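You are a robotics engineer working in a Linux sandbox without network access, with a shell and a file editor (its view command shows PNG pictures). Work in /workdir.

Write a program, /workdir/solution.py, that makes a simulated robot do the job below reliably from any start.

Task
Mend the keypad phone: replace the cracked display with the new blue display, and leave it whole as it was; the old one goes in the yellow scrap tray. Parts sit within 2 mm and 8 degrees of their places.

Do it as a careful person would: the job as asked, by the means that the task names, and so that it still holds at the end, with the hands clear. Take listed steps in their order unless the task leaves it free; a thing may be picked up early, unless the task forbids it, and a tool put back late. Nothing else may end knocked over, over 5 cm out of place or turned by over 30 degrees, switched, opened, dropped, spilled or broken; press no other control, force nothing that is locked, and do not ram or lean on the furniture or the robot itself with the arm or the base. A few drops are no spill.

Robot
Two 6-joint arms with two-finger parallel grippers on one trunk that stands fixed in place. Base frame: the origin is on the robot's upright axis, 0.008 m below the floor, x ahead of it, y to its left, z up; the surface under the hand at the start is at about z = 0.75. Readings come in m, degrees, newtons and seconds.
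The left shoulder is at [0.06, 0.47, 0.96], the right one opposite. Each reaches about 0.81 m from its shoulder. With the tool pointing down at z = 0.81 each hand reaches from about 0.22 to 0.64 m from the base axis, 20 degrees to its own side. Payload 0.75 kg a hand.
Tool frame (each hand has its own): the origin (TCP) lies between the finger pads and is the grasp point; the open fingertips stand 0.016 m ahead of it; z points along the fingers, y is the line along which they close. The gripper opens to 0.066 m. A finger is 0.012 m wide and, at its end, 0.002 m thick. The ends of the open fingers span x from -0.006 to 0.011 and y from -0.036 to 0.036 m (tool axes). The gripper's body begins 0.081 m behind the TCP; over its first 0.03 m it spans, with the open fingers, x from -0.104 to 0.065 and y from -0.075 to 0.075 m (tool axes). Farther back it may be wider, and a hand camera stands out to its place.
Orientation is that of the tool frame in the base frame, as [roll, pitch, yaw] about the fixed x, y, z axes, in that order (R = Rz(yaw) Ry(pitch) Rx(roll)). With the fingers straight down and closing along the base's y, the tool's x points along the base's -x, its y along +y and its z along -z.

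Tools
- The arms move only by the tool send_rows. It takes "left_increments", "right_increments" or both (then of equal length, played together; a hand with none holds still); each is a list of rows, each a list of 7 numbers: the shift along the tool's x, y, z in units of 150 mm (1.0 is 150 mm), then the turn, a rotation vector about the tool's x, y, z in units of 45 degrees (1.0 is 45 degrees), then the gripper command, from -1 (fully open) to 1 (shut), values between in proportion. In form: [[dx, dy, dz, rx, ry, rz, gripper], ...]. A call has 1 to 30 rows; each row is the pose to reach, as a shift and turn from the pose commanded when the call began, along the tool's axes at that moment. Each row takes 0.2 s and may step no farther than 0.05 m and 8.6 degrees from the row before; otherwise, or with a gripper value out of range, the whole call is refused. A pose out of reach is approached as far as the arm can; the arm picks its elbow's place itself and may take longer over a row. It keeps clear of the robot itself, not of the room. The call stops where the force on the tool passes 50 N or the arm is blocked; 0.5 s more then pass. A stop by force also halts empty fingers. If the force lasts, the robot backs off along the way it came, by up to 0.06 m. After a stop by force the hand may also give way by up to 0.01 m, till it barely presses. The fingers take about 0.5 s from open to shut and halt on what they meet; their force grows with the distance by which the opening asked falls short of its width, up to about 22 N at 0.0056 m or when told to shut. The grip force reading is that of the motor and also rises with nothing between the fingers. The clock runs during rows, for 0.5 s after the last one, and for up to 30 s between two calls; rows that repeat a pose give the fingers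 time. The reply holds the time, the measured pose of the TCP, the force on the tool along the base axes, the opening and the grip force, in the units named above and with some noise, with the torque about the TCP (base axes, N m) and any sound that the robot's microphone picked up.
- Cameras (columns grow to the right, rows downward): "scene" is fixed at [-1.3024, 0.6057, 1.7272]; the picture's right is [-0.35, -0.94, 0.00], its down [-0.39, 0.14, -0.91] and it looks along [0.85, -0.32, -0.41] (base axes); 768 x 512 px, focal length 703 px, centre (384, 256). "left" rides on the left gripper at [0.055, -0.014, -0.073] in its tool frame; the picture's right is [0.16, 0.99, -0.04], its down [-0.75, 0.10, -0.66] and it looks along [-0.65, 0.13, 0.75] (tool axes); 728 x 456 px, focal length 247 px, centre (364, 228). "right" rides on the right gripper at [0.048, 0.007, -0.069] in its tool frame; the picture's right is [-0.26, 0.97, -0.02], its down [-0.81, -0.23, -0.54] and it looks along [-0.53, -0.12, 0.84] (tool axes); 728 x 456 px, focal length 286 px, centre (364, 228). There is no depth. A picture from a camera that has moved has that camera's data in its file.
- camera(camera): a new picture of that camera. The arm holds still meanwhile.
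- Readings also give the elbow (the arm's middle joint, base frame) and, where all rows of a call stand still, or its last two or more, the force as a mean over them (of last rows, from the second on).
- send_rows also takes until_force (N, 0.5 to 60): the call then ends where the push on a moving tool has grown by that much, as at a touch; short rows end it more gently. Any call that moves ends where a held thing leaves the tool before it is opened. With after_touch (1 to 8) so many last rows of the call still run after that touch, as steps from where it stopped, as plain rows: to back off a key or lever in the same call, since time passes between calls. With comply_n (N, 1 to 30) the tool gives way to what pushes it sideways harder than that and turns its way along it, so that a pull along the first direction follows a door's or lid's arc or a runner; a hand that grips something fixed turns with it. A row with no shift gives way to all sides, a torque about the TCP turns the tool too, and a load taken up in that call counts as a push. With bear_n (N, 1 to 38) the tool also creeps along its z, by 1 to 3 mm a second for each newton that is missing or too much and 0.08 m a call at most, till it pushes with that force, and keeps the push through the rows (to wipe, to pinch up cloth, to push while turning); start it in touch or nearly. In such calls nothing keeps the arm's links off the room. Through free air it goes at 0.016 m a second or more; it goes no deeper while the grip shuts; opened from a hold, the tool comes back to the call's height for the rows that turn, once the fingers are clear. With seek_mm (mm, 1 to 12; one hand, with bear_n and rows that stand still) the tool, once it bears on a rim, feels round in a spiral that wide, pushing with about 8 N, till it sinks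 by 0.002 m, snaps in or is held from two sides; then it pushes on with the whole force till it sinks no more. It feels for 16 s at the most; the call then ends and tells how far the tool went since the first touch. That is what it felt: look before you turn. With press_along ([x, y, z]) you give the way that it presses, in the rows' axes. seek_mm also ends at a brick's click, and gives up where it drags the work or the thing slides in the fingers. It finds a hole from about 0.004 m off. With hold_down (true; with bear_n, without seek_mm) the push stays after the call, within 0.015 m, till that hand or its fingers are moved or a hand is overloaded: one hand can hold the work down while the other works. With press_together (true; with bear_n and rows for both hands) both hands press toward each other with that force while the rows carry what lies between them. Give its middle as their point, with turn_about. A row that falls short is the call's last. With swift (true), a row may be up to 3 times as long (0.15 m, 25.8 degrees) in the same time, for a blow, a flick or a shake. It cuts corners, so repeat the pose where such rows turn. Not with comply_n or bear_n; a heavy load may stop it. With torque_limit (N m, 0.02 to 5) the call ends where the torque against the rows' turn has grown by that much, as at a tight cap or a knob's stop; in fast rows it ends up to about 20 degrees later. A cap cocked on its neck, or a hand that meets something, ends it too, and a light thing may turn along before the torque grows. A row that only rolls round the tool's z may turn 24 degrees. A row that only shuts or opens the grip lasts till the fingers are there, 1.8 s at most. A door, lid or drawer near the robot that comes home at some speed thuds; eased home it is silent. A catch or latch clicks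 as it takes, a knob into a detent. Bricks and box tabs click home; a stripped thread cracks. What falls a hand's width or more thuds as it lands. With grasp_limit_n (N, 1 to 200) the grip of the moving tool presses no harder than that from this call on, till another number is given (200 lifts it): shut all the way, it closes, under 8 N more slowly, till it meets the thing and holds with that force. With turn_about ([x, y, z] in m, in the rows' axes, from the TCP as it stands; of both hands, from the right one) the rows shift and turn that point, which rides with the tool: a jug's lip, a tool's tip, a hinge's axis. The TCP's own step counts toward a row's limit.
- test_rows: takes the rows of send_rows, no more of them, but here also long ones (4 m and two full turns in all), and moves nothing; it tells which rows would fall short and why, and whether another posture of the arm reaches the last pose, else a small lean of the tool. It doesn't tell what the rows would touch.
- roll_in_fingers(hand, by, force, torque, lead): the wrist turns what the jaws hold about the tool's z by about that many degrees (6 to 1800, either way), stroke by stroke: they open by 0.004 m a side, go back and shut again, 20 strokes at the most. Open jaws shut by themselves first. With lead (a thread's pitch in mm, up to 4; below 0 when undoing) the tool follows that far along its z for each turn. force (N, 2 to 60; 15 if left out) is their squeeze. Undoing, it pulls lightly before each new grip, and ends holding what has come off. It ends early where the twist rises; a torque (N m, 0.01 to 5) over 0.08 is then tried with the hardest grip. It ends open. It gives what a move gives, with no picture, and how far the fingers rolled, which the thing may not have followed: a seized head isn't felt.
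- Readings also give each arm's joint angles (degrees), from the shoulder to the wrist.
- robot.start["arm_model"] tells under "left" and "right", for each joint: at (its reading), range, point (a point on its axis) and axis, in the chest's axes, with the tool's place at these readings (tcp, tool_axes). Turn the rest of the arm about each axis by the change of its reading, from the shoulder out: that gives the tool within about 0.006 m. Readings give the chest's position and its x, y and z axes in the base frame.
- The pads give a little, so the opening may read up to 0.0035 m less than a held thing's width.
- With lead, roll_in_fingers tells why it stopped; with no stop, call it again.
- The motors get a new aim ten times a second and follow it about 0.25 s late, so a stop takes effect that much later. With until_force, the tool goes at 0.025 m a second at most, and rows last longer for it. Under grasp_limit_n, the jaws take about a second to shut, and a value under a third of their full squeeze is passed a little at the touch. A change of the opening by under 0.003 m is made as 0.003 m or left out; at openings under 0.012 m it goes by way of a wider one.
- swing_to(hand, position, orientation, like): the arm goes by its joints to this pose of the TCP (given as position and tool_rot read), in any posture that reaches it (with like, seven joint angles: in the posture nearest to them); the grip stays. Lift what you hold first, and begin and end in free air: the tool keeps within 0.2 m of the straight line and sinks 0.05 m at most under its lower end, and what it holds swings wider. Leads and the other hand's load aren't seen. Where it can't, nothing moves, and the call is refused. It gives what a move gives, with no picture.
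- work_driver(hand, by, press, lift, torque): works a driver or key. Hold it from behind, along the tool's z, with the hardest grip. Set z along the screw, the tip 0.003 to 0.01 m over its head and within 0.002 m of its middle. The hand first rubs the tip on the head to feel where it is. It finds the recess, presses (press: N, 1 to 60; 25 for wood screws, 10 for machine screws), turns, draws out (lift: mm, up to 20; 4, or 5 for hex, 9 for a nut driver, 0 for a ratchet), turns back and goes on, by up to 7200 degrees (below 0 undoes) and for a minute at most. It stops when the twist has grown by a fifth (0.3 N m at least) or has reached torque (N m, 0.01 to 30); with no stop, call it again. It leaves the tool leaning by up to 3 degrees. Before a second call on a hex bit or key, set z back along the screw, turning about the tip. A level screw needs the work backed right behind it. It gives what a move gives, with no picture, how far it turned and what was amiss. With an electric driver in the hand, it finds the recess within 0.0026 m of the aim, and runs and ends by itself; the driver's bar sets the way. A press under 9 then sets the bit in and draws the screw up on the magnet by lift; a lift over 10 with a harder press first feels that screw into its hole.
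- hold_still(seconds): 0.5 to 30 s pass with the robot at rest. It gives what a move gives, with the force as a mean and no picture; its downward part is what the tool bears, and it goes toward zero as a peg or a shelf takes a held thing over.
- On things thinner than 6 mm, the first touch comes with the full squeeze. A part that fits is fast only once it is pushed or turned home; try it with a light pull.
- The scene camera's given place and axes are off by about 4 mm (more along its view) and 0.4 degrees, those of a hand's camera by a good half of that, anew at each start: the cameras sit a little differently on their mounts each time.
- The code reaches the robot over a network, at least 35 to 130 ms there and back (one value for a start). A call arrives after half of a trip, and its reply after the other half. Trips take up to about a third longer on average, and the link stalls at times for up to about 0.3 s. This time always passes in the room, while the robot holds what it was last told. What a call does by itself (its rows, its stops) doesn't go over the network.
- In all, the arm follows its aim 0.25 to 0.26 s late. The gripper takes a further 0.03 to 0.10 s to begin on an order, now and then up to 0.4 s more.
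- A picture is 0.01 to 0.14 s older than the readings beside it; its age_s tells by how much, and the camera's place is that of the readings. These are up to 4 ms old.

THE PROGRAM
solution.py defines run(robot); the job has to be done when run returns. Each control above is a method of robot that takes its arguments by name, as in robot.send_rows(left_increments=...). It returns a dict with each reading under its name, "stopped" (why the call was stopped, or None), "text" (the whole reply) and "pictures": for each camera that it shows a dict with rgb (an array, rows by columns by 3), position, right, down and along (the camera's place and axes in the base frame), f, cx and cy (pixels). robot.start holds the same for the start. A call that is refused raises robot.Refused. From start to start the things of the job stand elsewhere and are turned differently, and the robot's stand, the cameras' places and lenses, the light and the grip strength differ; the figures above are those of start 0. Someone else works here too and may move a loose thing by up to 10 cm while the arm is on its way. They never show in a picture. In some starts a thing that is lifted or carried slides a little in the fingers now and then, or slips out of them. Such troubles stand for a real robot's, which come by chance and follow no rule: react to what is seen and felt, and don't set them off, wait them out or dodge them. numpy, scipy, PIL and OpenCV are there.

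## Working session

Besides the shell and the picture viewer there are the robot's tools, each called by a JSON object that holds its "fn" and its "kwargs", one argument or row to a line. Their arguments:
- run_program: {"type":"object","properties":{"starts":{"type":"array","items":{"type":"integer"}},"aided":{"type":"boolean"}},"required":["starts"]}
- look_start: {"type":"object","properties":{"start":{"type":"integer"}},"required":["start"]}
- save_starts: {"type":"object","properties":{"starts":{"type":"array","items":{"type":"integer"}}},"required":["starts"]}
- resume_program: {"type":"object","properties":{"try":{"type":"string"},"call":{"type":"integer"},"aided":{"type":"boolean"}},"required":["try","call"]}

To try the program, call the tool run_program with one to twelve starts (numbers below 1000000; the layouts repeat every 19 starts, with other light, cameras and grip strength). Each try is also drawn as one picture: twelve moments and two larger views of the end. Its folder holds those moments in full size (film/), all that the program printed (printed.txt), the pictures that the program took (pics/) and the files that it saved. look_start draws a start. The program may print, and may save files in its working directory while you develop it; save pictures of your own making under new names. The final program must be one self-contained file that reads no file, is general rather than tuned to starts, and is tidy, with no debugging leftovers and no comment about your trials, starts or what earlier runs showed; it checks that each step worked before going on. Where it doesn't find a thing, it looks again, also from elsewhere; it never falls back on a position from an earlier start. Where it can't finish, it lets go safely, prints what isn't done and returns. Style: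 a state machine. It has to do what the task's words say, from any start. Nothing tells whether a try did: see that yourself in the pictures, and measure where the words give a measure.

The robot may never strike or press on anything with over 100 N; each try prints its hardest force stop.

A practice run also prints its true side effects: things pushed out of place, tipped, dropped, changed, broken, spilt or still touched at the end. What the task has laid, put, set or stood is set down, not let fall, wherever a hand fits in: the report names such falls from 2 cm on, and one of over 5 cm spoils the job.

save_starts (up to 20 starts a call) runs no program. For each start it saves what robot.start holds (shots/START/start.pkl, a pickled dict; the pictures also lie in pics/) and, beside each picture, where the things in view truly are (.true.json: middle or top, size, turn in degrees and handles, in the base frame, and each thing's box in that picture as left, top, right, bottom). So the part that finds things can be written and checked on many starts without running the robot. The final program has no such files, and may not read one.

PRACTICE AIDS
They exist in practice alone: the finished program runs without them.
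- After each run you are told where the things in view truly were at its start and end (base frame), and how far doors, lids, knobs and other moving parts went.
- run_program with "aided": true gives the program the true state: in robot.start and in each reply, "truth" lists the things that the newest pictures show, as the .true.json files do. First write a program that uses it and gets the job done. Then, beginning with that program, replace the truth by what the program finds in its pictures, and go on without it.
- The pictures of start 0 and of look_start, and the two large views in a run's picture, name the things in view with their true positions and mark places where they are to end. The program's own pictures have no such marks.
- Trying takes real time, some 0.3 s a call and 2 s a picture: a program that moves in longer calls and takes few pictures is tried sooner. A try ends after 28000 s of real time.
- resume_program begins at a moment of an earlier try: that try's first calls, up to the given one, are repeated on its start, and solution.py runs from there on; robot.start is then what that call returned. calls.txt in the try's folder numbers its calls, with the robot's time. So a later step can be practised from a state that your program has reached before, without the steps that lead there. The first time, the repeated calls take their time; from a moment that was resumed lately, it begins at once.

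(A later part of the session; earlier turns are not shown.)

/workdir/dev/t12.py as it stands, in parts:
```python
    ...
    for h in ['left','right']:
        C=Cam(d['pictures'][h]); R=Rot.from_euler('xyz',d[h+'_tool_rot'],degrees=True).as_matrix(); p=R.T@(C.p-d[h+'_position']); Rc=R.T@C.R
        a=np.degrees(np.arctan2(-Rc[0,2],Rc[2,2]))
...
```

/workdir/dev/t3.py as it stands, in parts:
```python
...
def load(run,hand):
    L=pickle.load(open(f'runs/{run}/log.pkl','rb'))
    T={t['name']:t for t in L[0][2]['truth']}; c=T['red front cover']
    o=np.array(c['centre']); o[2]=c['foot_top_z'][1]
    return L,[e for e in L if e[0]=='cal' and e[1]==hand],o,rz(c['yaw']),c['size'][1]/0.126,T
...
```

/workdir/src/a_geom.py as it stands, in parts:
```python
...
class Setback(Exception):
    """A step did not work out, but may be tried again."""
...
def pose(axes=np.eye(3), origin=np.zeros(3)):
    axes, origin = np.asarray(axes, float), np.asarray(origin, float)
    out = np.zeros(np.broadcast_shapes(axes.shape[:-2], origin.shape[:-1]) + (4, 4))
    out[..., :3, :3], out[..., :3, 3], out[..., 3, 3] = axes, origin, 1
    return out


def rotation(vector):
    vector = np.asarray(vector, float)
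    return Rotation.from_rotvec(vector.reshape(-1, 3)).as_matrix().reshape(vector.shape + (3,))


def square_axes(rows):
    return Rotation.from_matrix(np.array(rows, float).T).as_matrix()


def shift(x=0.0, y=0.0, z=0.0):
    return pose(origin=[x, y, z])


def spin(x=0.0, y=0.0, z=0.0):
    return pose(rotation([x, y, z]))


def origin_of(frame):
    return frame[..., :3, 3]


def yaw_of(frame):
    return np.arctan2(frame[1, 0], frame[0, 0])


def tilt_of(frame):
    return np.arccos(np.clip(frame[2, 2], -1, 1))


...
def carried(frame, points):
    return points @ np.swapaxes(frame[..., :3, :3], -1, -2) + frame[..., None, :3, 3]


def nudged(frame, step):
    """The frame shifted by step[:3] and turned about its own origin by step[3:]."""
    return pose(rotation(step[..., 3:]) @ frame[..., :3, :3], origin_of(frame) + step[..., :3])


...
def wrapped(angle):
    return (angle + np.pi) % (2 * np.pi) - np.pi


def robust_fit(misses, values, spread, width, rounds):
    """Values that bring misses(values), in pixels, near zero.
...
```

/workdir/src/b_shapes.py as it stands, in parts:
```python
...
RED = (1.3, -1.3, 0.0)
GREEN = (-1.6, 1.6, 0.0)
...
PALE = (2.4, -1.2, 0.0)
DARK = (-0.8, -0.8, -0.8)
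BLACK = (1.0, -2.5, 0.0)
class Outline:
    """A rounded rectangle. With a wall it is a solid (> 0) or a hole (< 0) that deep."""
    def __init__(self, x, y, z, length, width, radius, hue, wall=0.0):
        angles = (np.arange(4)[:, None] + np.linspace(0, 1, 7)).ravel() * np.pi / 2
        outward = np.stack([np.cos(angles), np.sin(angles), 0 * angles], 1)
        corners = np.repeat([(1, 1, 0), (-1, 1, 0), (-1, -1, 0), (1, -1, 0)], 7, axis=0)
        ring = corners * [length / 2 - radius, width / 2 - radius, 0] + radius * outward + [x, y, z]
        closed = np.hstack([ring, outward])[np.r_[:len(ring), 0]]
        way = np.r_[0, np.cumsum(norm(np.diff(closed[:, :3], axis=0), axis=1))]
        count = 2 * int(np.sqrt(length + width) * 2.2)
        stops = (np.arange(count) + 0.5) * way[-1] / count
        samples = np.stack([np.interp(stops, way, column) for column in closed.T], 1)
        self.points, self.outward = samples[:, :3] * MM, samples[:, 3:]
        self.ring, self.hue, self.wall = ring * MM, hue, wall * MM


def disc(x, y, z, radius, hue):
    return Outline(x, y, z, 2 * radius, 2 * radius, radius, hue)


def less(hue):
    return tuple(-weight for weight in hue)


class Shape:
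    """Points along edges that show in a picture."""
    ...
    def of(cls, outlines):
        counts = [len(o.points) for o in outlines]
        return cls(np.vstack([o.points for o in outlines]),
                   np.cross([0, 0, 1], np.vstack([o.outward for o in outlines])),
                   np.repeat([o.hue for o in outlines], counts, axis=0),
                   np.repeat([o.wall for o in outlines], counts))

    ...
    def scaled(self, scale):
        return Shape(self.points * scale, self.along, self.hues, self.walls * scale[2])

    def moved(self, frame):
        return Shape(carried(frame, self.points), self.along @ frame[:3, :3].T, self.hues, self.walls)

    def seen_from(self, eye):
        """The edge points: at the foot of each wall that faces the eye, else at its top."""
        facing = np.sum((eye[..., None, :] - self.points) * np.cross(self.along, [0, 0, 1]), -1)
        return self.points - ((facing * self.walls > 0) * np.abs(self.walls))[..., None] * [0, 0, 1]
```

View /workdir/tmp/m0.png

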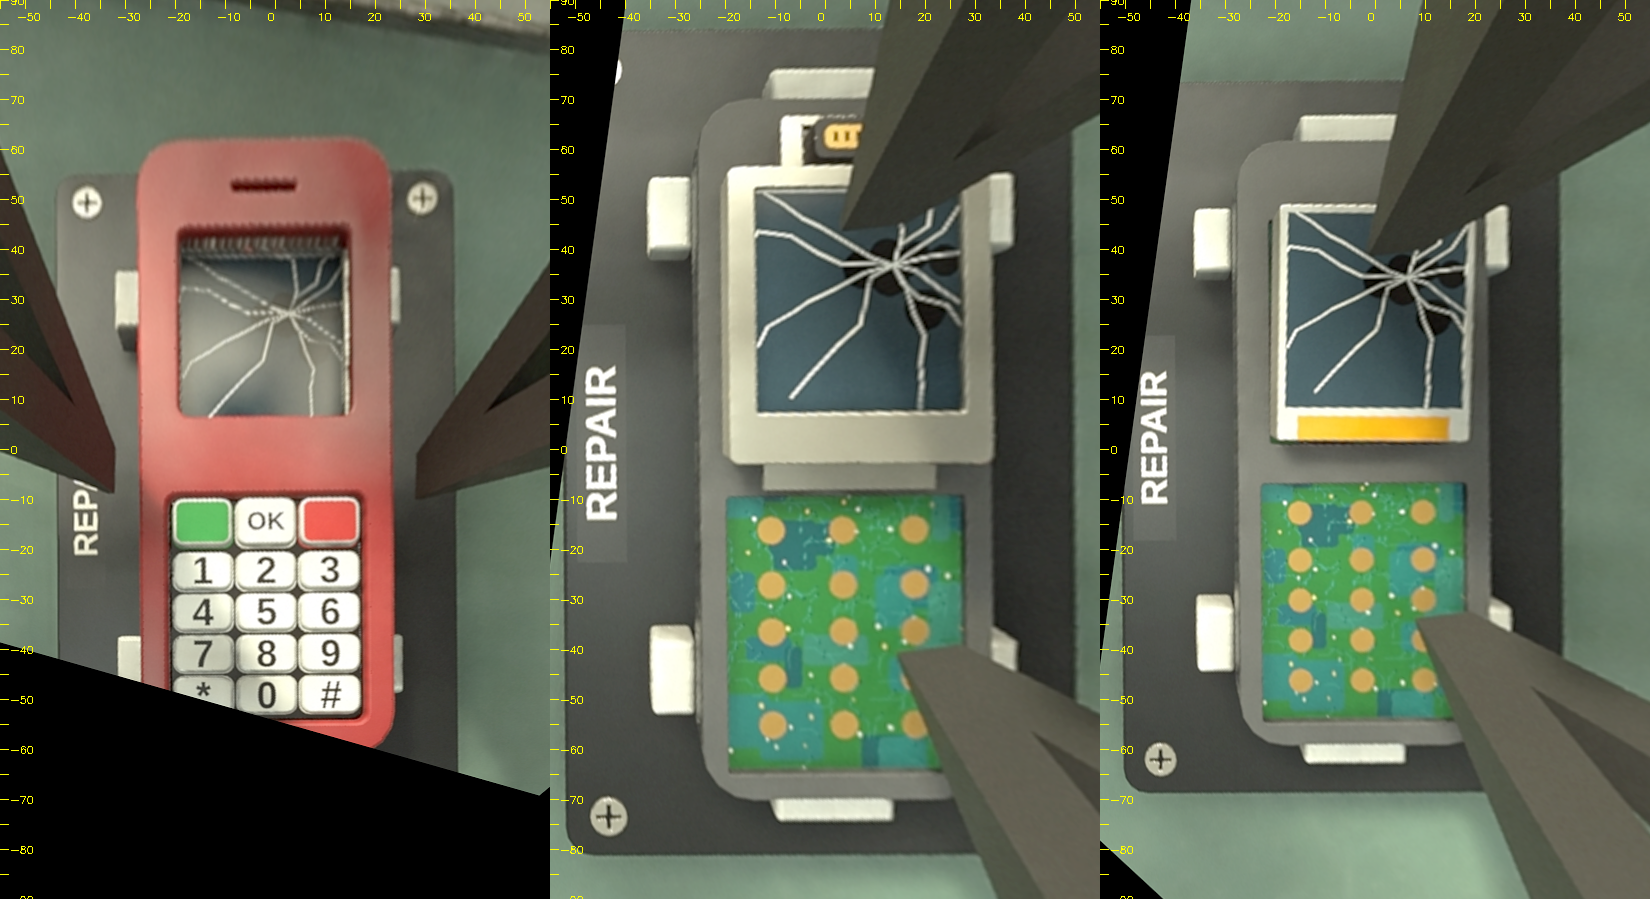

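```bash
cd /workdir; cat > src/d_view.py <<'E'
# ---------------------------------------------------------------- pictures

class Sighting:
    """Where a shape was fitted, the share of it in view, and the share of that which matched."""

    def __init__(self, frame, in_view, matched):
        self.frame, self.in_view, self.matched = frame, in_view, matched

    def __bool__(self):
        return bool(self.in_view > 0.4 and self.matched > 0.55)


class View:
    """One picture of a hand camera."""

    def __init__(self, arm, picture):
        self.arm, self.opening = arm, arm.opening
        self.joints = arm.solve(camera_frame(picture) @ inv(arm.mount), arm.joints)
        self.rgb = cv2.GaussianBlur(np.asarray(picture["rgb"], np.float32), (0, 0), 0.6)
        self.log = np.log(self.rgb + 12)
        self.focal = picture["f"]
        self.centre = np.array([picture["cx"], picture["cy"]]) - 0.5
        self.refresh()

    def refresh(self):
        """Take over the arm's present calibration, and mask the fingers."""
        self.hand = self.arm.hand_at(self.joints)
        self.eye = self.hand @ self.arm.eye_in_hand()
        self.clear = np.zeros(self.rgb.shape[:2], np.float32)
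        self.clear[4:-4, 4:-4] = 1
        for side in (1, -1):
            self.cover(carried(self.hand, finger_corners(self.opening, side, 75 * MM)))

    def cover(self, points, clear=0):
        hull = cv2.convexHull(np.clip(self.project(points), -3000, 3000).astype(np.int32))
        cv2.fillConvexPoly(self.clear, hull, clear)
        cv2.polylines(self.clear, [hull], True, 0, 7)

    def project(self, points, eye=None):
        local = carried(inv(self.eye if eye is None else eye), points)
        return self.centre + self.focal * local[..., :2] / np.maximum(local[..., 2:], MM)

    def cast(self, pixels, height):
        """Where the rays through these pixels meet a level plane."""
        rays = np.c_[(pixels - self.centre) / self.focal, np.ones(len(pixels))] @ self.eye[:3, :3].T
        return origin_of(self.eye) + rays * (height - self.eye[2, 3]) / np.minimum(rays[:, 2:], -1e-3)

    @staticmethod
    def sample(image, pixels):
        flat = pixels.reshape(-1, 2).astype(np.float32)
        sheet = np.resize(flat, (len(flat) // 1024 + 1, 1024, 2))
        values = cv2.remap(image, sheet, None, cv2.INTER_LINEAR, borderMode=cv2.BORDER_REPLICATE)
        return values.reshape((-1,) + image.shape[2:])[:len(flat)].reshape(pixels.shape[:-1] + image.shape[2:])

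    def trace(self, shape, frame):
        """The shape's edge points, their pixels, and the outward direction at each."""
        eye = inv(frame) @ self.eye
        points = shape.seen_from(origin_of(eye))
        pixels = self.project(points, eye)
        along = self.project(points + shape.along * MM, eye) - pixels
        outward = along[..., ::-1] * [-1, 1] / (norm(along, axis=-1, keepdims=True) + 1e-9)
        return points, pixels, outward

    def likeness(self, shape, frames, slack):
        """For each frame, the mean contrast across the shape's edges, slack pixels to each side."""
        _, pixels, outward = self.trace(shape, frames)
        step = self.sample(self.log, pixels - slack * outward) - self.sample(self.log, pixels + slack * outward)
        contrast = np.clip(np.sum(step * shape.hues, -1), -0.3, 1)
        return np.where(self.sample(self.clear, pixels) > 0.5, contrast, 0.15).mean(-1)

    def edges(self, shape, frame, slack):
        """The true edges within slack pixels of the shape's, and how many of these are in view."""
        points, pixels, outward = self.trace(shape, frame)
        way = np.arange(-2 * slack - 6, 2 * slack + 7) / 2
        line = pixels[:, None] + way[:, None] * outward[:, None]
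        beside = outward[:, None, ::-1] * [-1, 1]
        colour = sum(self.sample(self.rgb, line + k * beside) for k in (-1, 0, 1)) / 3
        level = np.sum(np.log(colour + 12) * shape.hues[:, None], -1)
        step = (level[:, 3:-9] - level[:, 9:-3]) * (1 - 0.5 * (way[6:-6] / slack) ** 2)
        best = step.argmax(1) + 6
        near = colour[np.arange(len(best))[:, None], best[:, None] + np.arange(-5, 6)]
        change = np.sum((near[:, 2:] - near[:, :-2]) * (near[:, 8:9] - near[:, 2:3]), -1)
        change = np.maximum(change - 0.4 * change[:, 2:-2].max(1, keepdims=True), 0) + 1e-9
        offset = way[best] + change @ np.arange(-2, 2.5, 0.5) / change.sum(1)
        visible = self.sample(self.clear, pixels) > 0.99
        sharp = visible & (step.max(1) > 0.22)
        return Edges(self, points[sharp], (pixels + offset[:, None] * outward)[sharp], outward[sharp]), visible.sum()

    def fit(self, shape, guess, spread, slacks=(8, 5, 3, 2, 2)):
        """Fit a shape near a guess; spread holds the expected errors: across, in height, in tilt, in yaw."""
        spread = np.array(spread)[[0, 0, 1, 2, 2, 3]]
        step = np.zeros(6)
        for slack in slacks:
            edges, visible = self.edges(shape, nudged(guess, step), slack)
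            step = robust_fit(lambda s: edges.misses(inv(nudged(guess, s)) @ self.eye),
                              step, spread, slack ** 1.3 / 3, 3)
        frame = nudged(guess, step)
        hits = np.sum(np.abs(edges.misses(inv(frame) @ self.eye)) < 1)
        return Sighting(frame, visible / len(shape.points), hits / max(visible, 1))

    def search(self, shape, key, heights, near, radius, spread):
        """Look for a level shape. key is a hue and a point of the shape that has it."""
        hue, anchor = key
        pixels = np.argwhere((self.log @ np.float32(hue) > 0.55) & (self.clear > 0))[:, ::-1]
        turns = rotation(np.arange(0, 360, 5)[:, None] * [0, 0, DEG])
        order = np.argsort(np.arange(len(shape.points)) * 0.618034 % 1)
        leads = []
        for height in heights:
            spots = self.cast(pixels, height)
            spots = spots[norm(spots[:, :2] - near[:2], axis=1) < radius]
            if not len(spots):
                continue
            spots = spots[np.unique(np.round(spots / (3 * MM)), axis=0, return_index=True)[1]]
            spots = spots[np.argsort(norm(spots - origin_of(self.eye), axis=1))[:2000]]
            frames = pose(turns, spots[:, None] - turns @ anchor).reshape(-1, 4, 4)
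            for count, kept in ((10, 3000), (40, 200), (len(order), 1)):
                distance = norm(origin_of(frames) - origin_of(self.eye), axis=1)
                slack = np.maximum(2 * MM * self.focal / distance, 1.8)[:, None, None]
                score = self.likeness(shape[order[:count]], frames, slack)
                frames = frames[np.argsort(-score)[:kept]]
            leads.append((score.max(), frames[0]))
        leads.sort(key=lambda lead: -lead[0])
        found = [self.fit(shape, frame, spread, (5, 4, 3, 2, 2)) for _, frame in leads[:3]]
        return max(found, key=lambda s: (bool(s), s.matched * s.in_view ** 0.3), default=None)


class Edges:
    """Points of a shape, with the edges that were found for them in a view."""

    def __init__(self, view, points, pixels, outward):
        self.view, self.points, self.pixels, self.outward = view, points, pixels, outward

    def misses(self, eye, scale=1.0):
        return np.sum((self.view.project(self.points * scale, eye) - self.pixels) * self.outward, -1)


def camera_frame(picture):
    return pose(square_axes([picture["right"], picture["down"], picture["along"]]), picture["position"])


def finger_corners(opening, side, length):
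    """A finger's far, inner edge from above down to the tip, and its near, outer edge back up."""
    far, near, outer = np.array([(-4.9, -0.13, 0), (4.9, -0.13, 0), (4.9, 2.0, 0)]) * MM
    corners = np.array([far + np.multiply((-0.35, 0.095, -1), length), far, near,
                        outer, outer + np.multiply((0.205, 0.43, -1), length)])
    return (corners + [0, opening / 2, 0]) * [1, side, 1]


def finger_shape(opening):
    points, along = [], []
    for side in (1, -1):
        corners = finger_corners(opening, side, 20 * MM)
        for first in (0, 1, 3):
            edge = corners[first + 1] - corners[first]
            points += [corners[first] + share * edge for share in np.linspace(0.15, 0.85, 10)]
            along += [side * edge / norm(edge)] * 10
    return Shape(np.array(points), np.array(along), np.tile(DARK, (60, 1)), np.zeros(60))


E
cat > src/e_arm.py <<'E'
# ---------------------------------------------------------------- an arm

JOINTS = [0, 1, 3, 4, 5, 6]
FULL_OPENING = 0.066
TIP = shift(3.0 * MM, 0, 15.1 * MM)          # the hand's frame: between the very ends of the fingers
DOWN = spin(y=np.pi)
# Calibration: joint offsets, sag under gravity, and the camera's error on its mount.
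CALIBRATION_SPREAD = np.array([2 * DEG] * 6 + [1 * DEG] * 3 + [3 * MM] * 3 + [0.3 * DEG] * 3)


class Arm:
    """Kinematics, calibration and basic moves. Poses are those of the fingertips, as they truly are."""

    def __init__(self, robot, name):
        self.robot, self.name = robot, name
        start = robot.start
        model = start["arm_model"][name]
        chest = pose(square_axes(start["chest axes"]), start["chest position"])
        axes = np.array(model["axis"])[JOINTS] @ chest[:3, :3].T
        self.axes = axes / norm(axes, axis=1, keepdims=True)
        self.pivots = carried(chest, np.array(model["point"])[JOINTS])
        self.limits = np.radians(model["range"])[JOINTS]
        self.zero = np.radians(model["at"])[JOINTS]
        self.tool = chest @ pose(square_axes(model["tool_axes"]), model["tcp"])
        self.wrist = carried(inv(self.tool @ TIP), self.pivots[4:5])
        self.length = norm(self.pivots[2] - self.pivots[1]) + norm(self.pivots[4] - self.pivots[2])
        self.calibration, self.base = np.zeros(15), np.eye(4)
        self.joints, self.sounds = self.zero, []
        self.read(start)
        self.aim, self.grip = self.joints, -1.0
        self.rest = self.joints
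        self.mount = inv(self.forward(self.joints)) @ camera_frame(start["pictures"][name])

    # Kinematics

    def forward(self, joints):
        turns = rotation((joints - self.zero)[..., None] * self.axes)
        links = pose(turns, self.pivots - np.einsum("...ij,...j->...i", turns, self.pivots))
        tool = self.tool
        for joint in range(5, -1, -1):
            tool = links[..., joint, :, :] @ tool
        return tool

    def jacobian(self, joints):
        tools = self.forward(joints + 1e-5 * np.eye(7, 6))
        turns = Rotation.from_matrix(tools[:6, :3, :3] @ tools[6, :3, :3].T).as_rotvec()
        return np.hstack([origin_of(tools[:6]) - origin_of(tools[6]), turns]).T * 1e5

    def solve(self, tool, joints):
        for _ in range(40):
            error = gap(self.forward(joints), tool)
            if np.abs(error).max() < 1e-6:
                return np.append(joints[:5], wrapped(joints[5]))
            step = np.linalg.lstsq(self.jacobian(joints), error, rcond=None)[0]
            joints = joints + step * min(1, 0.25 / (np.abs(step[:5]).max() + 1e-9))
        raise Setback(f"the {self.name} arm can't reach there")

    def sag(self, joints, calibration):
        levers = np.sin(np.cumsum(joints[..., [1, 2, 4]], -1))
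        moments = levers @ [[0.7, 0, 0], [0.5, 1, 0], [0.1, 0.2, 1]]
        return calibration[:6] + (moments * calibration[6:9]) @ np.eye(6)[[1, 2, 4]]

    def hand_at(self, joints):
        return self.base @ self.forward(joints + self.sag(joints, self.calibration)) @ TIP

    def joints_for(self, hand, near=None):
        near = self.joints if near is None else near
        true = self.solve(inv(self.base) @ hand @ inv(TIP), near)
        return true - self.sag(true - self.sag(true, self.calibration), self.calibration)

    def eye_in_hand(self, calibration=None):
        calibration = self.calibration if calibration is None else calibration
        return nudged(inv(TIP) @ self.mount, calibration[..., 9:])

    @property
    def hand(self):
        return self.hand_at(self.joints)

    @property
    def shoulder(self):
        return carried(self.base, self.pivots)[1]

    def spare_reach(self, hand):
        return self.length - norm(carried(hand, self.wrist)[..., 0, :] - self.shoulder, axis=-1)

    # Talking to the robot

    def read(self, reply):
        name = self.name
        axes = Rotation.from_euler("xyz", reply[name + "_tool_rot"], degrees=True).as_matrix()
        self.joints = self.solve(pose(axes, reply[name + "_position"]),
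                                 np.radians(reply[name + "_joint angles"])[JOINTS])
        self.force = np.array(reply[name + "_contact_force"])
        self.opening = reply[name + "_grip_width"]

    def look(self):
        return View(self, self.robot.camera(camera=self.name)["pictures"][self.name])


E
cat > dev/env.py <<'E'
import glob, pickle, json, time, sys, numpy as np, cv2
np.set_printoptions(precision=3, suppress=True, linewidth=200)
for _f in sorted(glob.glob('/workdir/src/[a-y]_*.py')): exec(compile(open(_f).read(),_f,'exec'))
class Fake:
    class Refused(Exception): pass
    def __init__(s,start): s.start=start
def save(fn,ims,cols):
    ims=list(ims)
    while len(ims)%cols: ims.append(np.zeros_like(ims[0]))
    cv2.imwrite(fn,np.vstack([np.hstack(ims[i:i+cols]) for i in range(0,len(ims),cols)])[...,::-1])
def draw(v,items,size=500,margin=25,mask=True):
    """items: (shape, frame); crop around them, rotated 180"""
    P=[v.trace(s,f)[1] for s,f in items]; A=np.clip(np.vstack(P),0,[727,455]) if P else np.array([[150,0],[600,450]])
    c=(A.min(0)+A.max(0))/2; h=(A.max(0)-A.min(0)).max()/2+margin; k=size/2/h
    M=np.array([[-k,0,size/2+k*c[0]],[0,-k,size/2+k*c[1]]])
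    im=255*(v.rgb/255)**0.75
    if mask: im[...,2]+=(1-v.clear)*50
    im=cv2.warpAffine(np.clip(im,0,255).astype(np.uint8),M,(size,size),flags=cv2.INTER_CUBIC)
    for p,col in zip(P,[(0,255,255),(255,0,255),(255,255,0),(0,0,255)]*3):
        for q in p@M[:,:2].T+M[:,2]:
            if abs(q).max()<3000: cv2.circle(im,(int(q[0]*16),int(q[1]*16)),14,col,-1,cv2.LINE_AA,4)
    return im
def label(im,t): cv2.putText(im,t,(3,14),0,0.5,(255,255,0),1,cv2.LINE_AA); return im
def shot(s):
    d=pickle.load(open(f'/workdir/shots/{s}/start.pkl','rb')); T={}
    for f in glob.glob(f'/workdir/shots/{s}/pics/*.true.json'):
        j=json.load(open(f)); j=j if isinstance(j,list) else [v for v in j.values() if isinstance(v,list)][0]
        for t in j: T[t['name']]=t
    return d,T
def fmt(g): return ' '.join(f'{x:6.2f}' for x in np.r_[g[:3]/MM,g[3:]/DEG])
E
cat > src/c_things.py <<'E'
HOLDER = [Outline(0, 0, -10, 164, 103, 5, BLACK, 11.5)] + [
    disc(x, y, -10, 3.7, PALE) for x in (-75.3, 75.3) for y in (-43.3, 43.3)]
BODY = [Outline(-33, 0, 0, 50, 42.7, 0.5, GREEN, -2), Outline(23.5, 0, 0, 46.8, 39, 0.5, GREEN, -2)] + [
    disc(x, y, -2, 2.5, RED) for x in (-14.5, -24.5, -33, -41.5, -50) for y in (-13, 0, 13)]
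COVER = [Outline(0, 0, 0, 126, 52, 10, RED, 10), Outline(25.7, 0, 0, 38, 35, 2, less(RED), -2),
         Outline(-31.3, 0, 0, 46, 40, 3, less(RED), -2)]
KEYPAD = [Outline(16.5, 12.8, 0, 8, 10.5, 1.5, GREEN), Outline(16.5, -12.8, 0, 8, 10.5, 1.5, RED),
          Outline(-10.5, 0, 0, 5.5, 3.8, 1.5, DARK), Outline(-19, 0, 0, 5.5, 3.8, 1.8, DARK)]
CLAMP = [Outline(0, 0, 0, 50, 44, 1.5, PALE, 6), Outline(2.8, 0, 0, 38, 35, 0.5, less(PALE), -1),
         Outline(29, 0, 1, 4.5, 13, 2.2, GOLD)]
DISPLAY = [Outline(0, 0, 0, 46, 38, 1, PALE, 6), Outline(-20, 0, 0, 5, 30, 0.3, GOLD)]
GLASS = [Outline(3.2, 0, 0, 39, 36, 0.3, BLUE)]
E
cat > dev/t14.py <<'E'
from env import *
ims=[]
PH=(Shape.of(HOLDER)+Shape.of(COVER).moved(shift(z=10*MM))+Shape.of(KEYPAD[:2]).moved(shift(-31*MM,0,9*MM))).scaled(np.array([.97,.97,.88]))
for s in range(19):
    d,T=shot(s)
    for h in ['left','right']:
        a=Arm(Fake(d),h); v=View(a,d['pictures'][h]); t=time.time()
        f=v.search(PH,(RED,np.array([-1,0,9])*MM),np.arange(0.62,0.86,0.02),np.array([0.4,0]),0.3,(10*MM,20*MM,3*DEG,10*DEG))
        tr=T['red front cover']
        if f is None: print(s,h,None); continue
        print(s,h,f'{time.time()-t:.1f}s',bool(f),round(f.in_view,2),round(f.matched,2),(origin_of(f.frame)-tr['centre']),round(yaw_of(f.frame)/DEG-tr['yaw']-90,1),round(tilt_of(f.frame)/DEG,1))
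        ims.append(label(draw(v,[(PH,f.frame)],240),f'{s}{h[0]} {f.matched:.2f}'))
save('tmp/m0.png',ims,8)
E
python dev/t14.py
```

```text
0 left 1.8s True 0.93 0.84 [-0.033 -0.015  0.009] -1.7 3.7
0 right 1.9s True 0.85 0.81 [-0.009 -0.016  0.006] 0.6 3.0
1 left 1.4s True 0.57 0.86 [ 0.01   0.015 -0.002] -0.6 4.1
1 right 1.0s False 0.74 0.31 [-0.022 -0.01  -0.044] 89.2 6.3
2 left 1.2s True 0.71 0.91 [ 0.01  -0.014 -0.018] 3.9 0.5
2 right 0.9s False 0.5 0.3 [ 0.039 -0.004 -0.076] -87.3 10.5
3 left 0.9s True 0.59 0.85 [ 0.024 -0.003 -0.031] -1.8 1.7
3 right 0.5s False 0.43 0.27 [ 0.054  0.011 -0.082] -90.0 5.6
4 left 1.9s True 0.76 0.9 [ 0.005 -0.016  0.007] 0.9 2.0
4 right 1.1s True 0.63 0.71 [-0.011  0.006 -0.009] 3.0 0.7
5 left 1.1s False 0.8 0.3 [-0.022  0.021 -0.034] 87.1 6.0
5 right 1.3s False 0.66 0.31 [ 0.056  0.035 -0.106] -87.2 1.0
6 left 0.6s False 0.59 0.27 [ 0.021  0.035 -0.028] 85.6 11.4
6 right 0.7s False 0.43 0.17 [ 0.06  -0.055  0.094] 150.8 3.0
7 left 1.4s True 0.78 0.82 [ 0.023 -0.008 -0.027] 0.9 3.0
7 right 0.6s False 0.83 0.28 [-0.039  0.001 -0.043] -174.0 3.9
8 left 1.1s False 0.79 0.32 [-0.049  0.007  0.011] 182.4 2.6
8 right 1.1s True 0.59 0.89 [ 0.007 -0.019 -0.005] 1.8 5.4
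9 left 1.2s True 0.72 0.83 [ 0.007 -0.007 -0.023] -1.9 2.5
9 right 0.9s True 0.59 0.72 [ 0.009  0.012 -0.025] 0.6 0.9
10 left 1.7s True 0.7 0.85 [ 0.007 -0.002  0.017] -2.1 3.9
10 right 1.2s True 0.73 0.77 [ 0.004 -0.003  0.025] -4.2 3.4
11 left 1.4s True 0.78 0.82 [-0.001 -0.034 -0.001] 0.5 6.3
11 right 1.2s True 0.59 0.88 [ 0.026  0.019 -0.012] -4.6 5.2
12 left 1.2s False 0.71 0.26 [ 0.045 -0.003 -0.016] -176.6 1.8
12 right 0.8s False 0.55 0.29 [ 0.046  0.06  -0.078] -91.5 3.7
13 left 0.5s False 0.46 0.21 [ 0.013 -0.088 -0.158] 159.0 3.1
13 right 0.7s True 0.53 0.81 [ 0.005 -0.014 -0.01 ] 2.8 4.2
14 left 1.6s True 0.78 0.83 [0.014 0.018 0.002] 2.9 2.9
14 right 0.8s False 0.95 0.2 [ 0.205  0.073 -0.089] -40.1 0.4
15 left 1.1s True 0.58 0.76 [-0.019  0.017  0.025] -1.2 0.5
15 right 1.2s True 0.68 0.86 [-0.017 -0.01   0.024] 2.8 1.1
16 left 1.0s True 0.56 0.75 [ 0.027 -0.025 -0.006] 3.2 5.7
16 right 1.0s True 1.0 0.81 [ 0.011 -0.    -0.022] -1.6 0.9
17 left 2.0s True 0.76 0.85 [-0.011 -0.001  0.026] 1.2 2.9
17 right 1.7s True 0.71 0.77 [-0.008 -0.004  0.017] -1.2 1.5
18 left 0.9s False 0.89 0.29 [-0.01   0.036 -0.04 ] 91.2 6.5
18 right 1.0s False 0.63 0.29 [ 0.042  0.042 -0.032] 89.0 4.6
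```

View /workdir/tmp/m0.png

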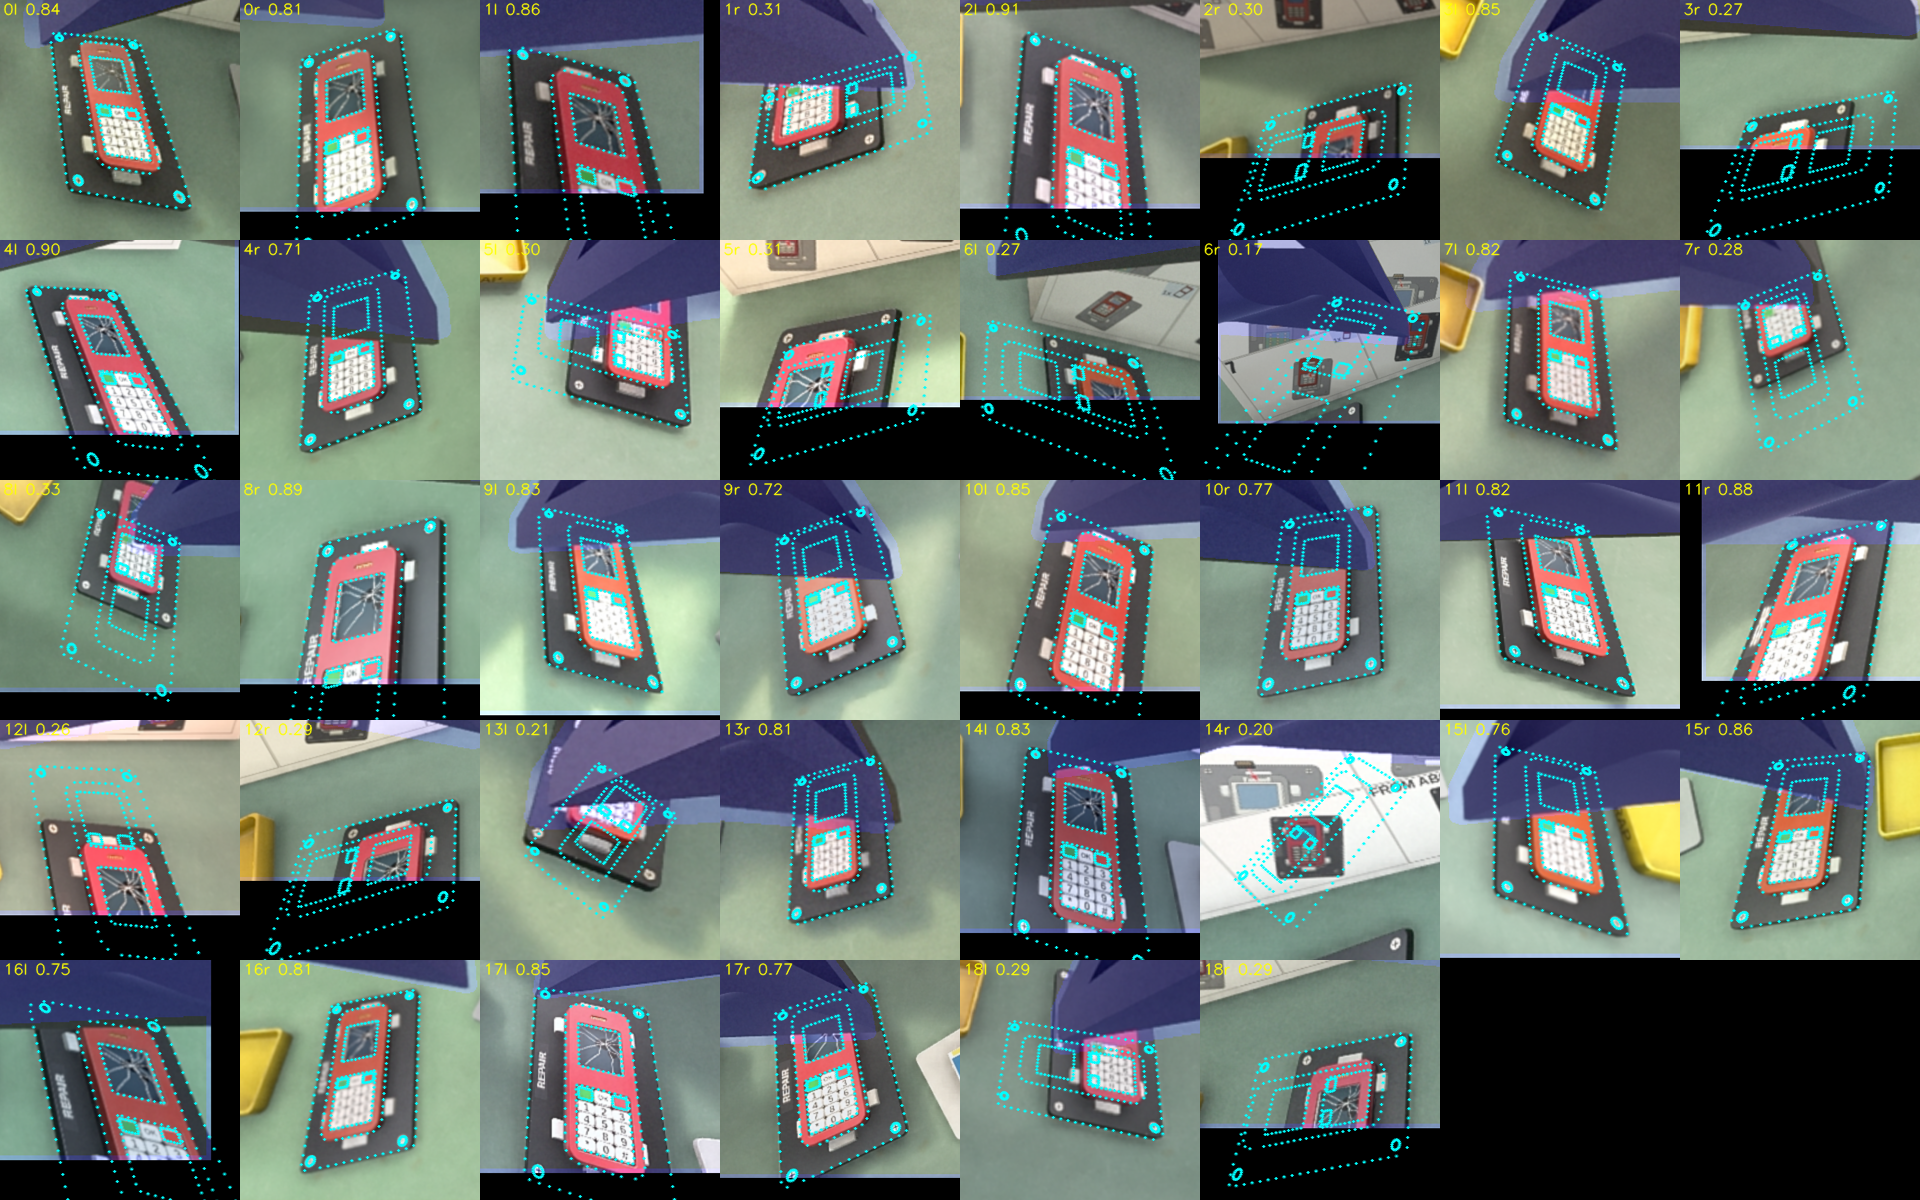

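```bash
cd /workdir; cat > dev/refine.py <<'E'
# generic refinement of outline numbers: items=(view, builder(P)->Shape, frame, scale key)
from env import *
src=open('/workdir/src/b_shapes.py').read().replace("count = 2 * int(np.sqrt(length + width) * 2.2)","count = 48 if length+width>50 else 24 if length+width>16 else 12")
exec(src)
def refine(P,items,fixed=(),rounds=4,slacks=(3,2,2,2)):
    keys=[k for k in P if k not in fixed]
    for rd in range(rounds):
        H=np.eye(len(keys))*0.5; g=np.zeros(len(keys)); rr=[]
        cache={}
        for it in items:
            v,b,T=it[:3]
            if b not in cache: cache[b]=(b(P),[b({**P,k:P[k]+0.01}) for k in keys])
            S,dS=cache[b]
            f=v.fit(S,T,(5*MM,5*MM,3*DEG,3*DEG),(slacks[rd],2)); T=it[2]=f.frame; it[3:]=[f]
            pts,_,_=v.trace(S,T); E,_=v.edges(S,T,slacks[rd]); idx=np.array([np.abs(pts-p).sum(1).argmin() for p in E.points]); eye=inv(T)@v.eye
            r=E.misses(eye); foot=(pts-S.points)[idx,2]<0
            def m(S2): return Edges(v,S2.points[idx]-(foot*np.abs(S2.walls[idx]))[:,None]*[0,0,1],E.pixels,E.outward).misses(eye)
            A=np.stack([(m(s)-r)/0.01 for s in dS],1); B=np.stack([(E.misses(inv(nudged(T,d))@v.eye)-r)/1e-5 for d in np.eye(6)*1e-5],1)
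            w=np.sqrt(4/(1+(r/(2.0 if rd==0 else 1.0))**2)**2); A*=w[:,None]; B*=w[:,None]; rw=r*w
            Q=np.linalg.qr(B)[0]; A-=Q@(Q.T@A); H+=A.T@A; g+=A.T@rw; rr.append(r)
        d=-np.linalg.solve(H,g)
        for k,x in zip(keys,d): P[k]+=x
        print('round',rd,'median miss',np.median(np.abs(np.concatenate(rr))).round(3),'step',np.abs(d).max().round(2))
    sd=np.sqrt(np.diag(np.linalg.inv(H)))
    print(', '.join(f'{k}={P[k]:.2f}'+(f'(+-{s:.1f})' if s>0.1 else '') for k,s in zip(keys,sd)))
P0=dict(pl=164,pw=103,pr=5,pz=-10,ph=11.5,sx=75.3,sy=43.3,sz=-10,sr=3.7,cz=10,cl=126,cw=52,cr=10,ch=10,w1x=25.7,w1l=38,w1w=35,w1r=2,wz=0,wh=2,w2x=-31.3,w2l=46,w2w=40,w2r=3,
 kz=9,kx=16.5,ky=12.8,kl=8,kw=10.5,kr=1.5,g8=-10.5,g0=-19,gl=5.5,gw=3.8,gy=0,z6=93.)
def holder(p): return Shape.of([Outline(0,0,p['pz'],p['pl'],p['pw'],p['pr'],BLACK,p['ph'])]+[disc(x*p['sx'],y*p['sy'],p['sz'],p['sr'],PALE) for x in(-1,1) for y in(-1,1)])
def cover(p): return Shape.of([Outline(0,0,0,p['cl'],p['cw'],p['cr'],RED,p['ch']),Outline(p['w1x'],0,p['wz'],p['w1l'],p['w1w'],p['w1r'],less(RED),-p['wh']),Outline(p['w2x'],0,p['wz'],p['w2l'],p['w2w'],p['w2r'],less(RED),-p['wh'])])
def keypad(p): return Shape.of([Outline(p['kx'],p['ky'],0,p['kl'],p['kw'],p['kr'],GREEN),Outline(p['kx'],-p['ky'],0,p['kl'],p['kw'],p['kr'],RED),Outline(p['g8'],p['gy'],0,p['gl'],p['gw'],1.5,DARK),Outline(p['g0'],p['gy'],0,p['gl'],p['gw'],1.8,DARK)])
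def closed(p): return holder(p)+cover(p).moved(shift(z=p['cz']*MM))+keypad(p).moved(shift(-31*MM,0,p['kz']*MM))
E
cat > dev/t15.py <<'E'
from refine import *
items=[]; B={0:closed,6:lambda p:closed(p).scaled(np.array([1,1,p['z6']/100])*0.889)}
for s in [0,6]:
    d,T=shot(s); L=pickle.load(open(f'runs/003_start{s}/log.pkl','rb')); c=T['keypad phone body']
    for e in L:
        if e[0]!='cal': continue
        h=e[1]; a=Arm(Fake(d),h); a.read(e[3]); v=View(a,e[2]['pictures'][h])
        f=v.search(B[s](P0),(RED,np.array([-1,0,9])*MM),c['foot_top_z'][1]+np.array([-.012,0,.012]),np.array(c['centre']),0.06,(10*MM,20*MM,3*DEG,10*DEG))
        if f: items.append([v,B[s],f.frame])
        else: print(s,h,f and f.matched)
print(len(items))
P=dict(P0); refine(P,items,fixed=['cl','cz'])
print([round(i[3].matched,2) for i in items])
save('tmp/m0.png',[draw(i[0],[(i[1](P),i[2])],620) for i in items[3::11][:6]],3)
E
python dev/t15.py
```

```text
0 right <env.Sighting object at 0x7fba23d72570>
0 left <env.Sighting object at 0x7fba2025cad0>
0 left <env.Sighting object at 0x7fba2025c950>
0 left <env.Sighting object at 0x7fba2025c290>
0 left <env.Sighting object at 0x7fba2025d9d0>
0 left <env.Sighting object at 0x7fba2025e1b0>Traceback (most recent call last):
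  File "/workdir/dev/t15.py", line 7, in <module>
    h=e[1]; a=Arm(Fake(d),h); a.read(e[3]); v=View(a,e[2]['pictures'][h])
                              ~~~~~~^^^^^^
  File "/workdir/src/e_arm.py", line 91, in read
    self.joints = self.solve(pose(axes, reply[name + "_position"]),
                  ~~~~~~~~~~^^^^^^^^^^^^^^^^^^^^^^^^^^^^^^^^^^^^^^^
                             np.radians(reply[name + "_joint angles"])[JOINTS])
                             ^^^^^^^^^^^^^^^^^^^^^^^^^^^^^^^^^^^^^^^^^^^^^^^^^^
  File "/workdir/src/e_arm.py", line 56, in solve
    raise Setback(f"the {self.name} arm can't reach there")
env.Setback: the left arm can't reach there
```

View /workdir/tmp/m0.png

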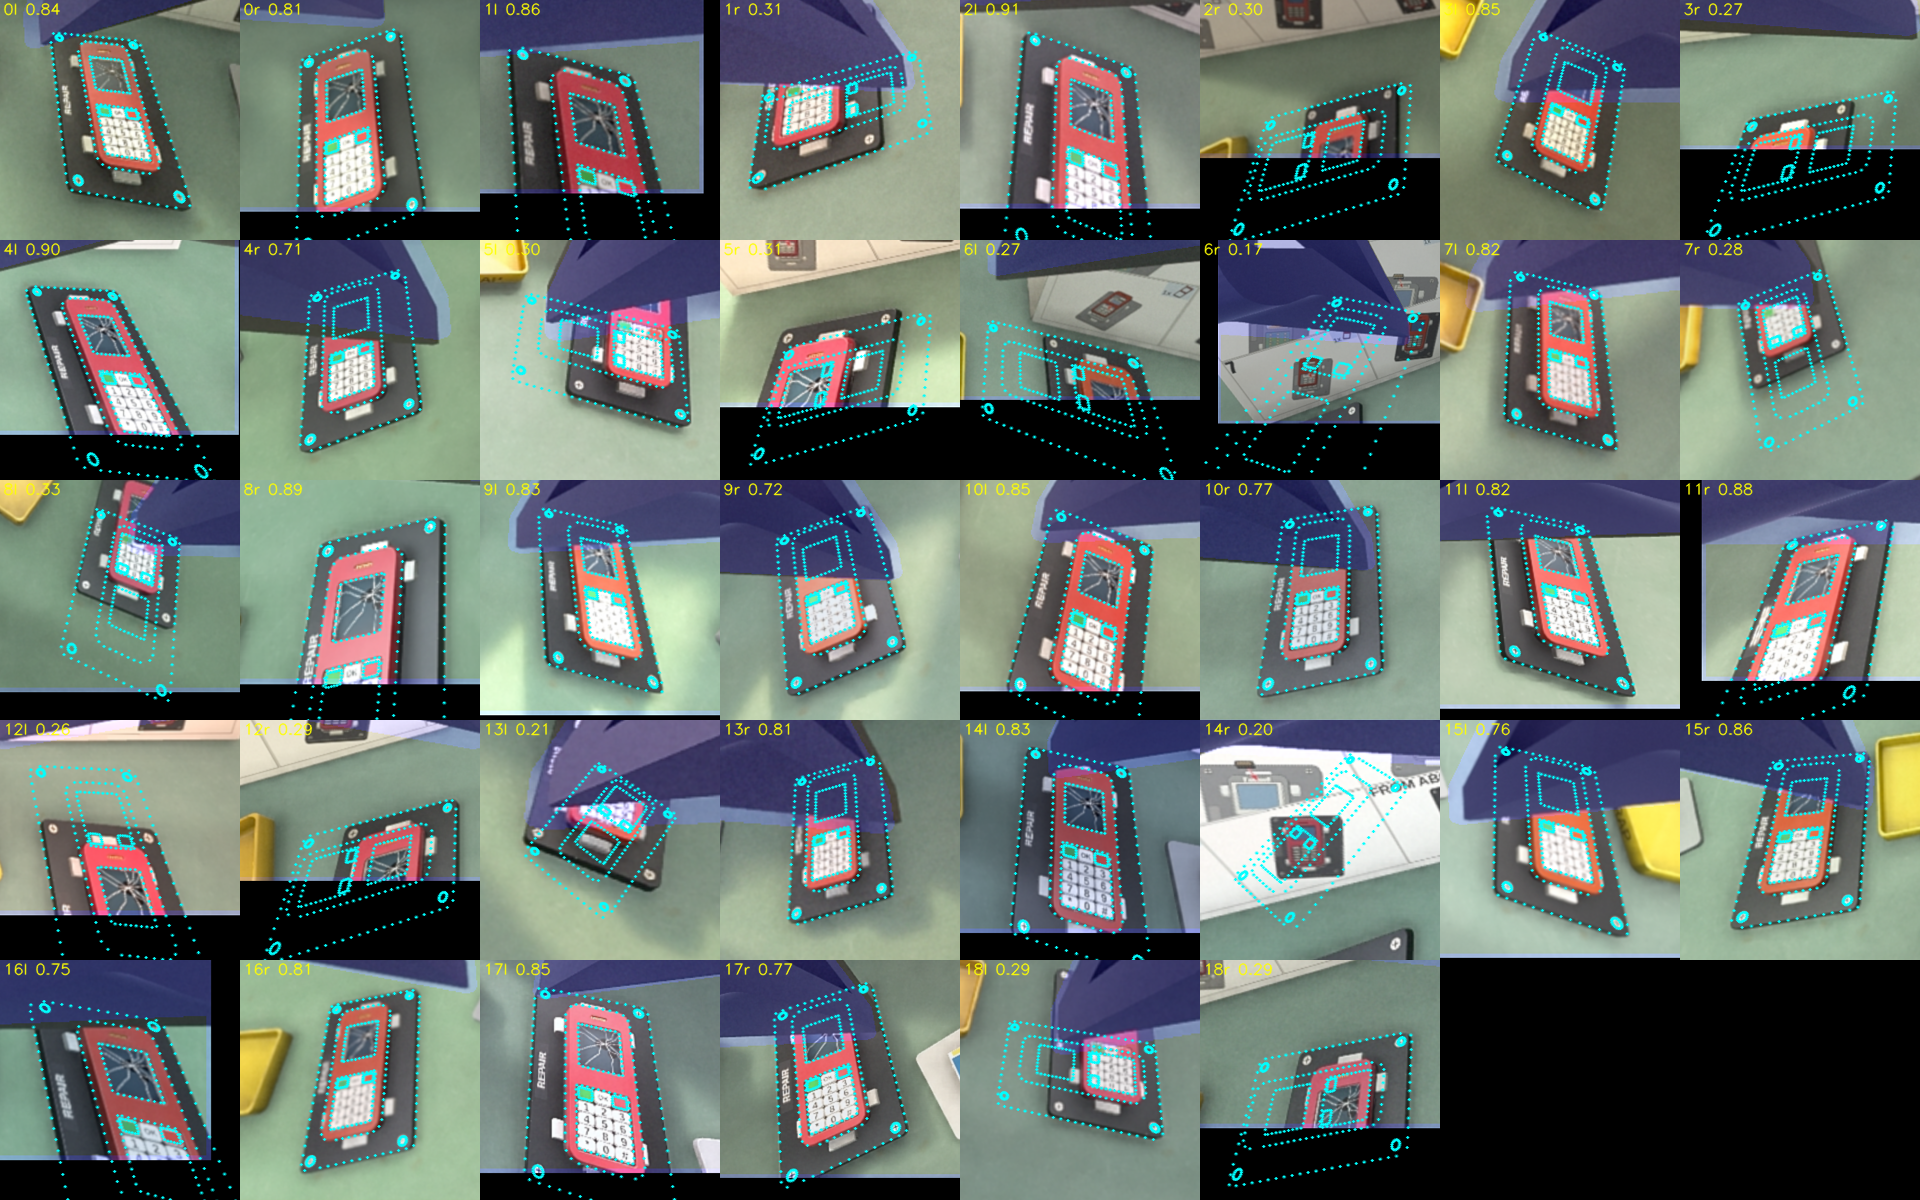

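```bash
cd /workdir; python - <<'E'
s=open('src/e_arm.py').read()
a=s.index("    def solve("); b=s.index("    def sag(")
s=s[:a]+'''    def solve(self, tool, joints):
        for _ in range(30):
            error = gap(self.forward(joints), tool)
            if np.abs(error).max() < 1e-6:
                break
            slope = self.jacobian(joints)
            step = np.linalg.solve(slope.T @ slope + 1e-4 * np.eye(6), slope.T @ error)
            joints = joints + step * min(1, 0.25 / (np.abs(step[:5]).max() + 1e-9))
        return np.append(joints[:5], wrapped(joints[5]))

'''+s[b:]
open('src/e_arm.py','w').write(s)
E
sed -i 's/else: print(s,h,f and f.matched)/elif f is not None: print(s,h,round(f.matched,2),round(f.in_view,2))/' dev/t15.py; time python dev/t15.py
```

```text
0 right 0.26 0.67
0 left 0.27 0.93
0 left 0.26 0.78
0 left 0.32 0.57
0 left 0.28 0.94
0 left 0.26 0.87
0 left 0.11 0.43
0 left 0.21 0.58
0 left 0.27 0.71
6 right 0.41 0.62
6 right 0.82 0.36
6 right 0.21 0.37
6 right 0.33 0.47
6 right 0.91 0.38
6 right 0.12 0.5
6 right 0.81 0.32
6 right 0.81 0.28
6 right 0.17 0.4
51
round 0 median miss 0.446 step 4.06
round 1 median miss 0.241 step 0.89
round 2 median miss 0.204 step 0.35
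round 3 median miss 0.193 step 0.16
pl=169.46, pw=105.07, pr=6.37, pz=-11.27, ph=8.46(+-0.2), sx=75.61, sy=43.36, sz=-9.61, sr=3.81, cw=51.58, cr=8.81, ch=11.01(+-0.1), w1x=25.66, w1l=38.14, w1w=35.56, w1r=2.85(+-0.1), wz=-0.65, wh=0.83, w2x=-32.37, w2l=44.71, w2w=38.54, w2r=2.10, kz=9.48, kx=15.52, ky=13.07, kl=8.01, kw=10.11, kr=2.52, g8=-11.42, g0=-19.92, gl=5.25, gw=3.67, gy=0.00, z6=95.08(+-0.3)
[np.float64(0.92), np.float64(0.94), np.float64(0.91), np.float64(0.95), np.float64(0.92), np.float64(0.98), np.float64(0.96), np.float64(0.94), np.float64(0.97), np.float64(0.94), np.float64(0.95), np.float64(0.97), np.float64(0.95), np.float64(0.91), np.float64(0.88), np.float64(0.96), np.float64(0.92), np.float64(0.92), np.float64(0.93), np.float64(0.91), np.float64(0.93), np.float64(0.94), np.float64(0.95), np.float64(0.94), np.float64(0.93), np.float64(0.87), np.float64(0.93), np.float64(0.98), np.float64(0.89), np.float64(0.96), np.float64(0.94), np.float64(0.98), np.float64(0.92), np.float64(0.93), np.float64(0.95), np.float64(0.92), np.float64(0.89), np.float64(0.92), np.float64(0.93), np.float64(0.93), np.float64(0.91), np.float64(0.9), np.float64(0.93), np.float64(0.89), np.float64(0.92), np.float64(0.89), np.float64(0.94), np.float64(0.96), np.float64(0.95), np.float64(0.92), np.float64(0.87)]
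real	0m23.183s
user	0m22.786s
sys	0m1.721s
```

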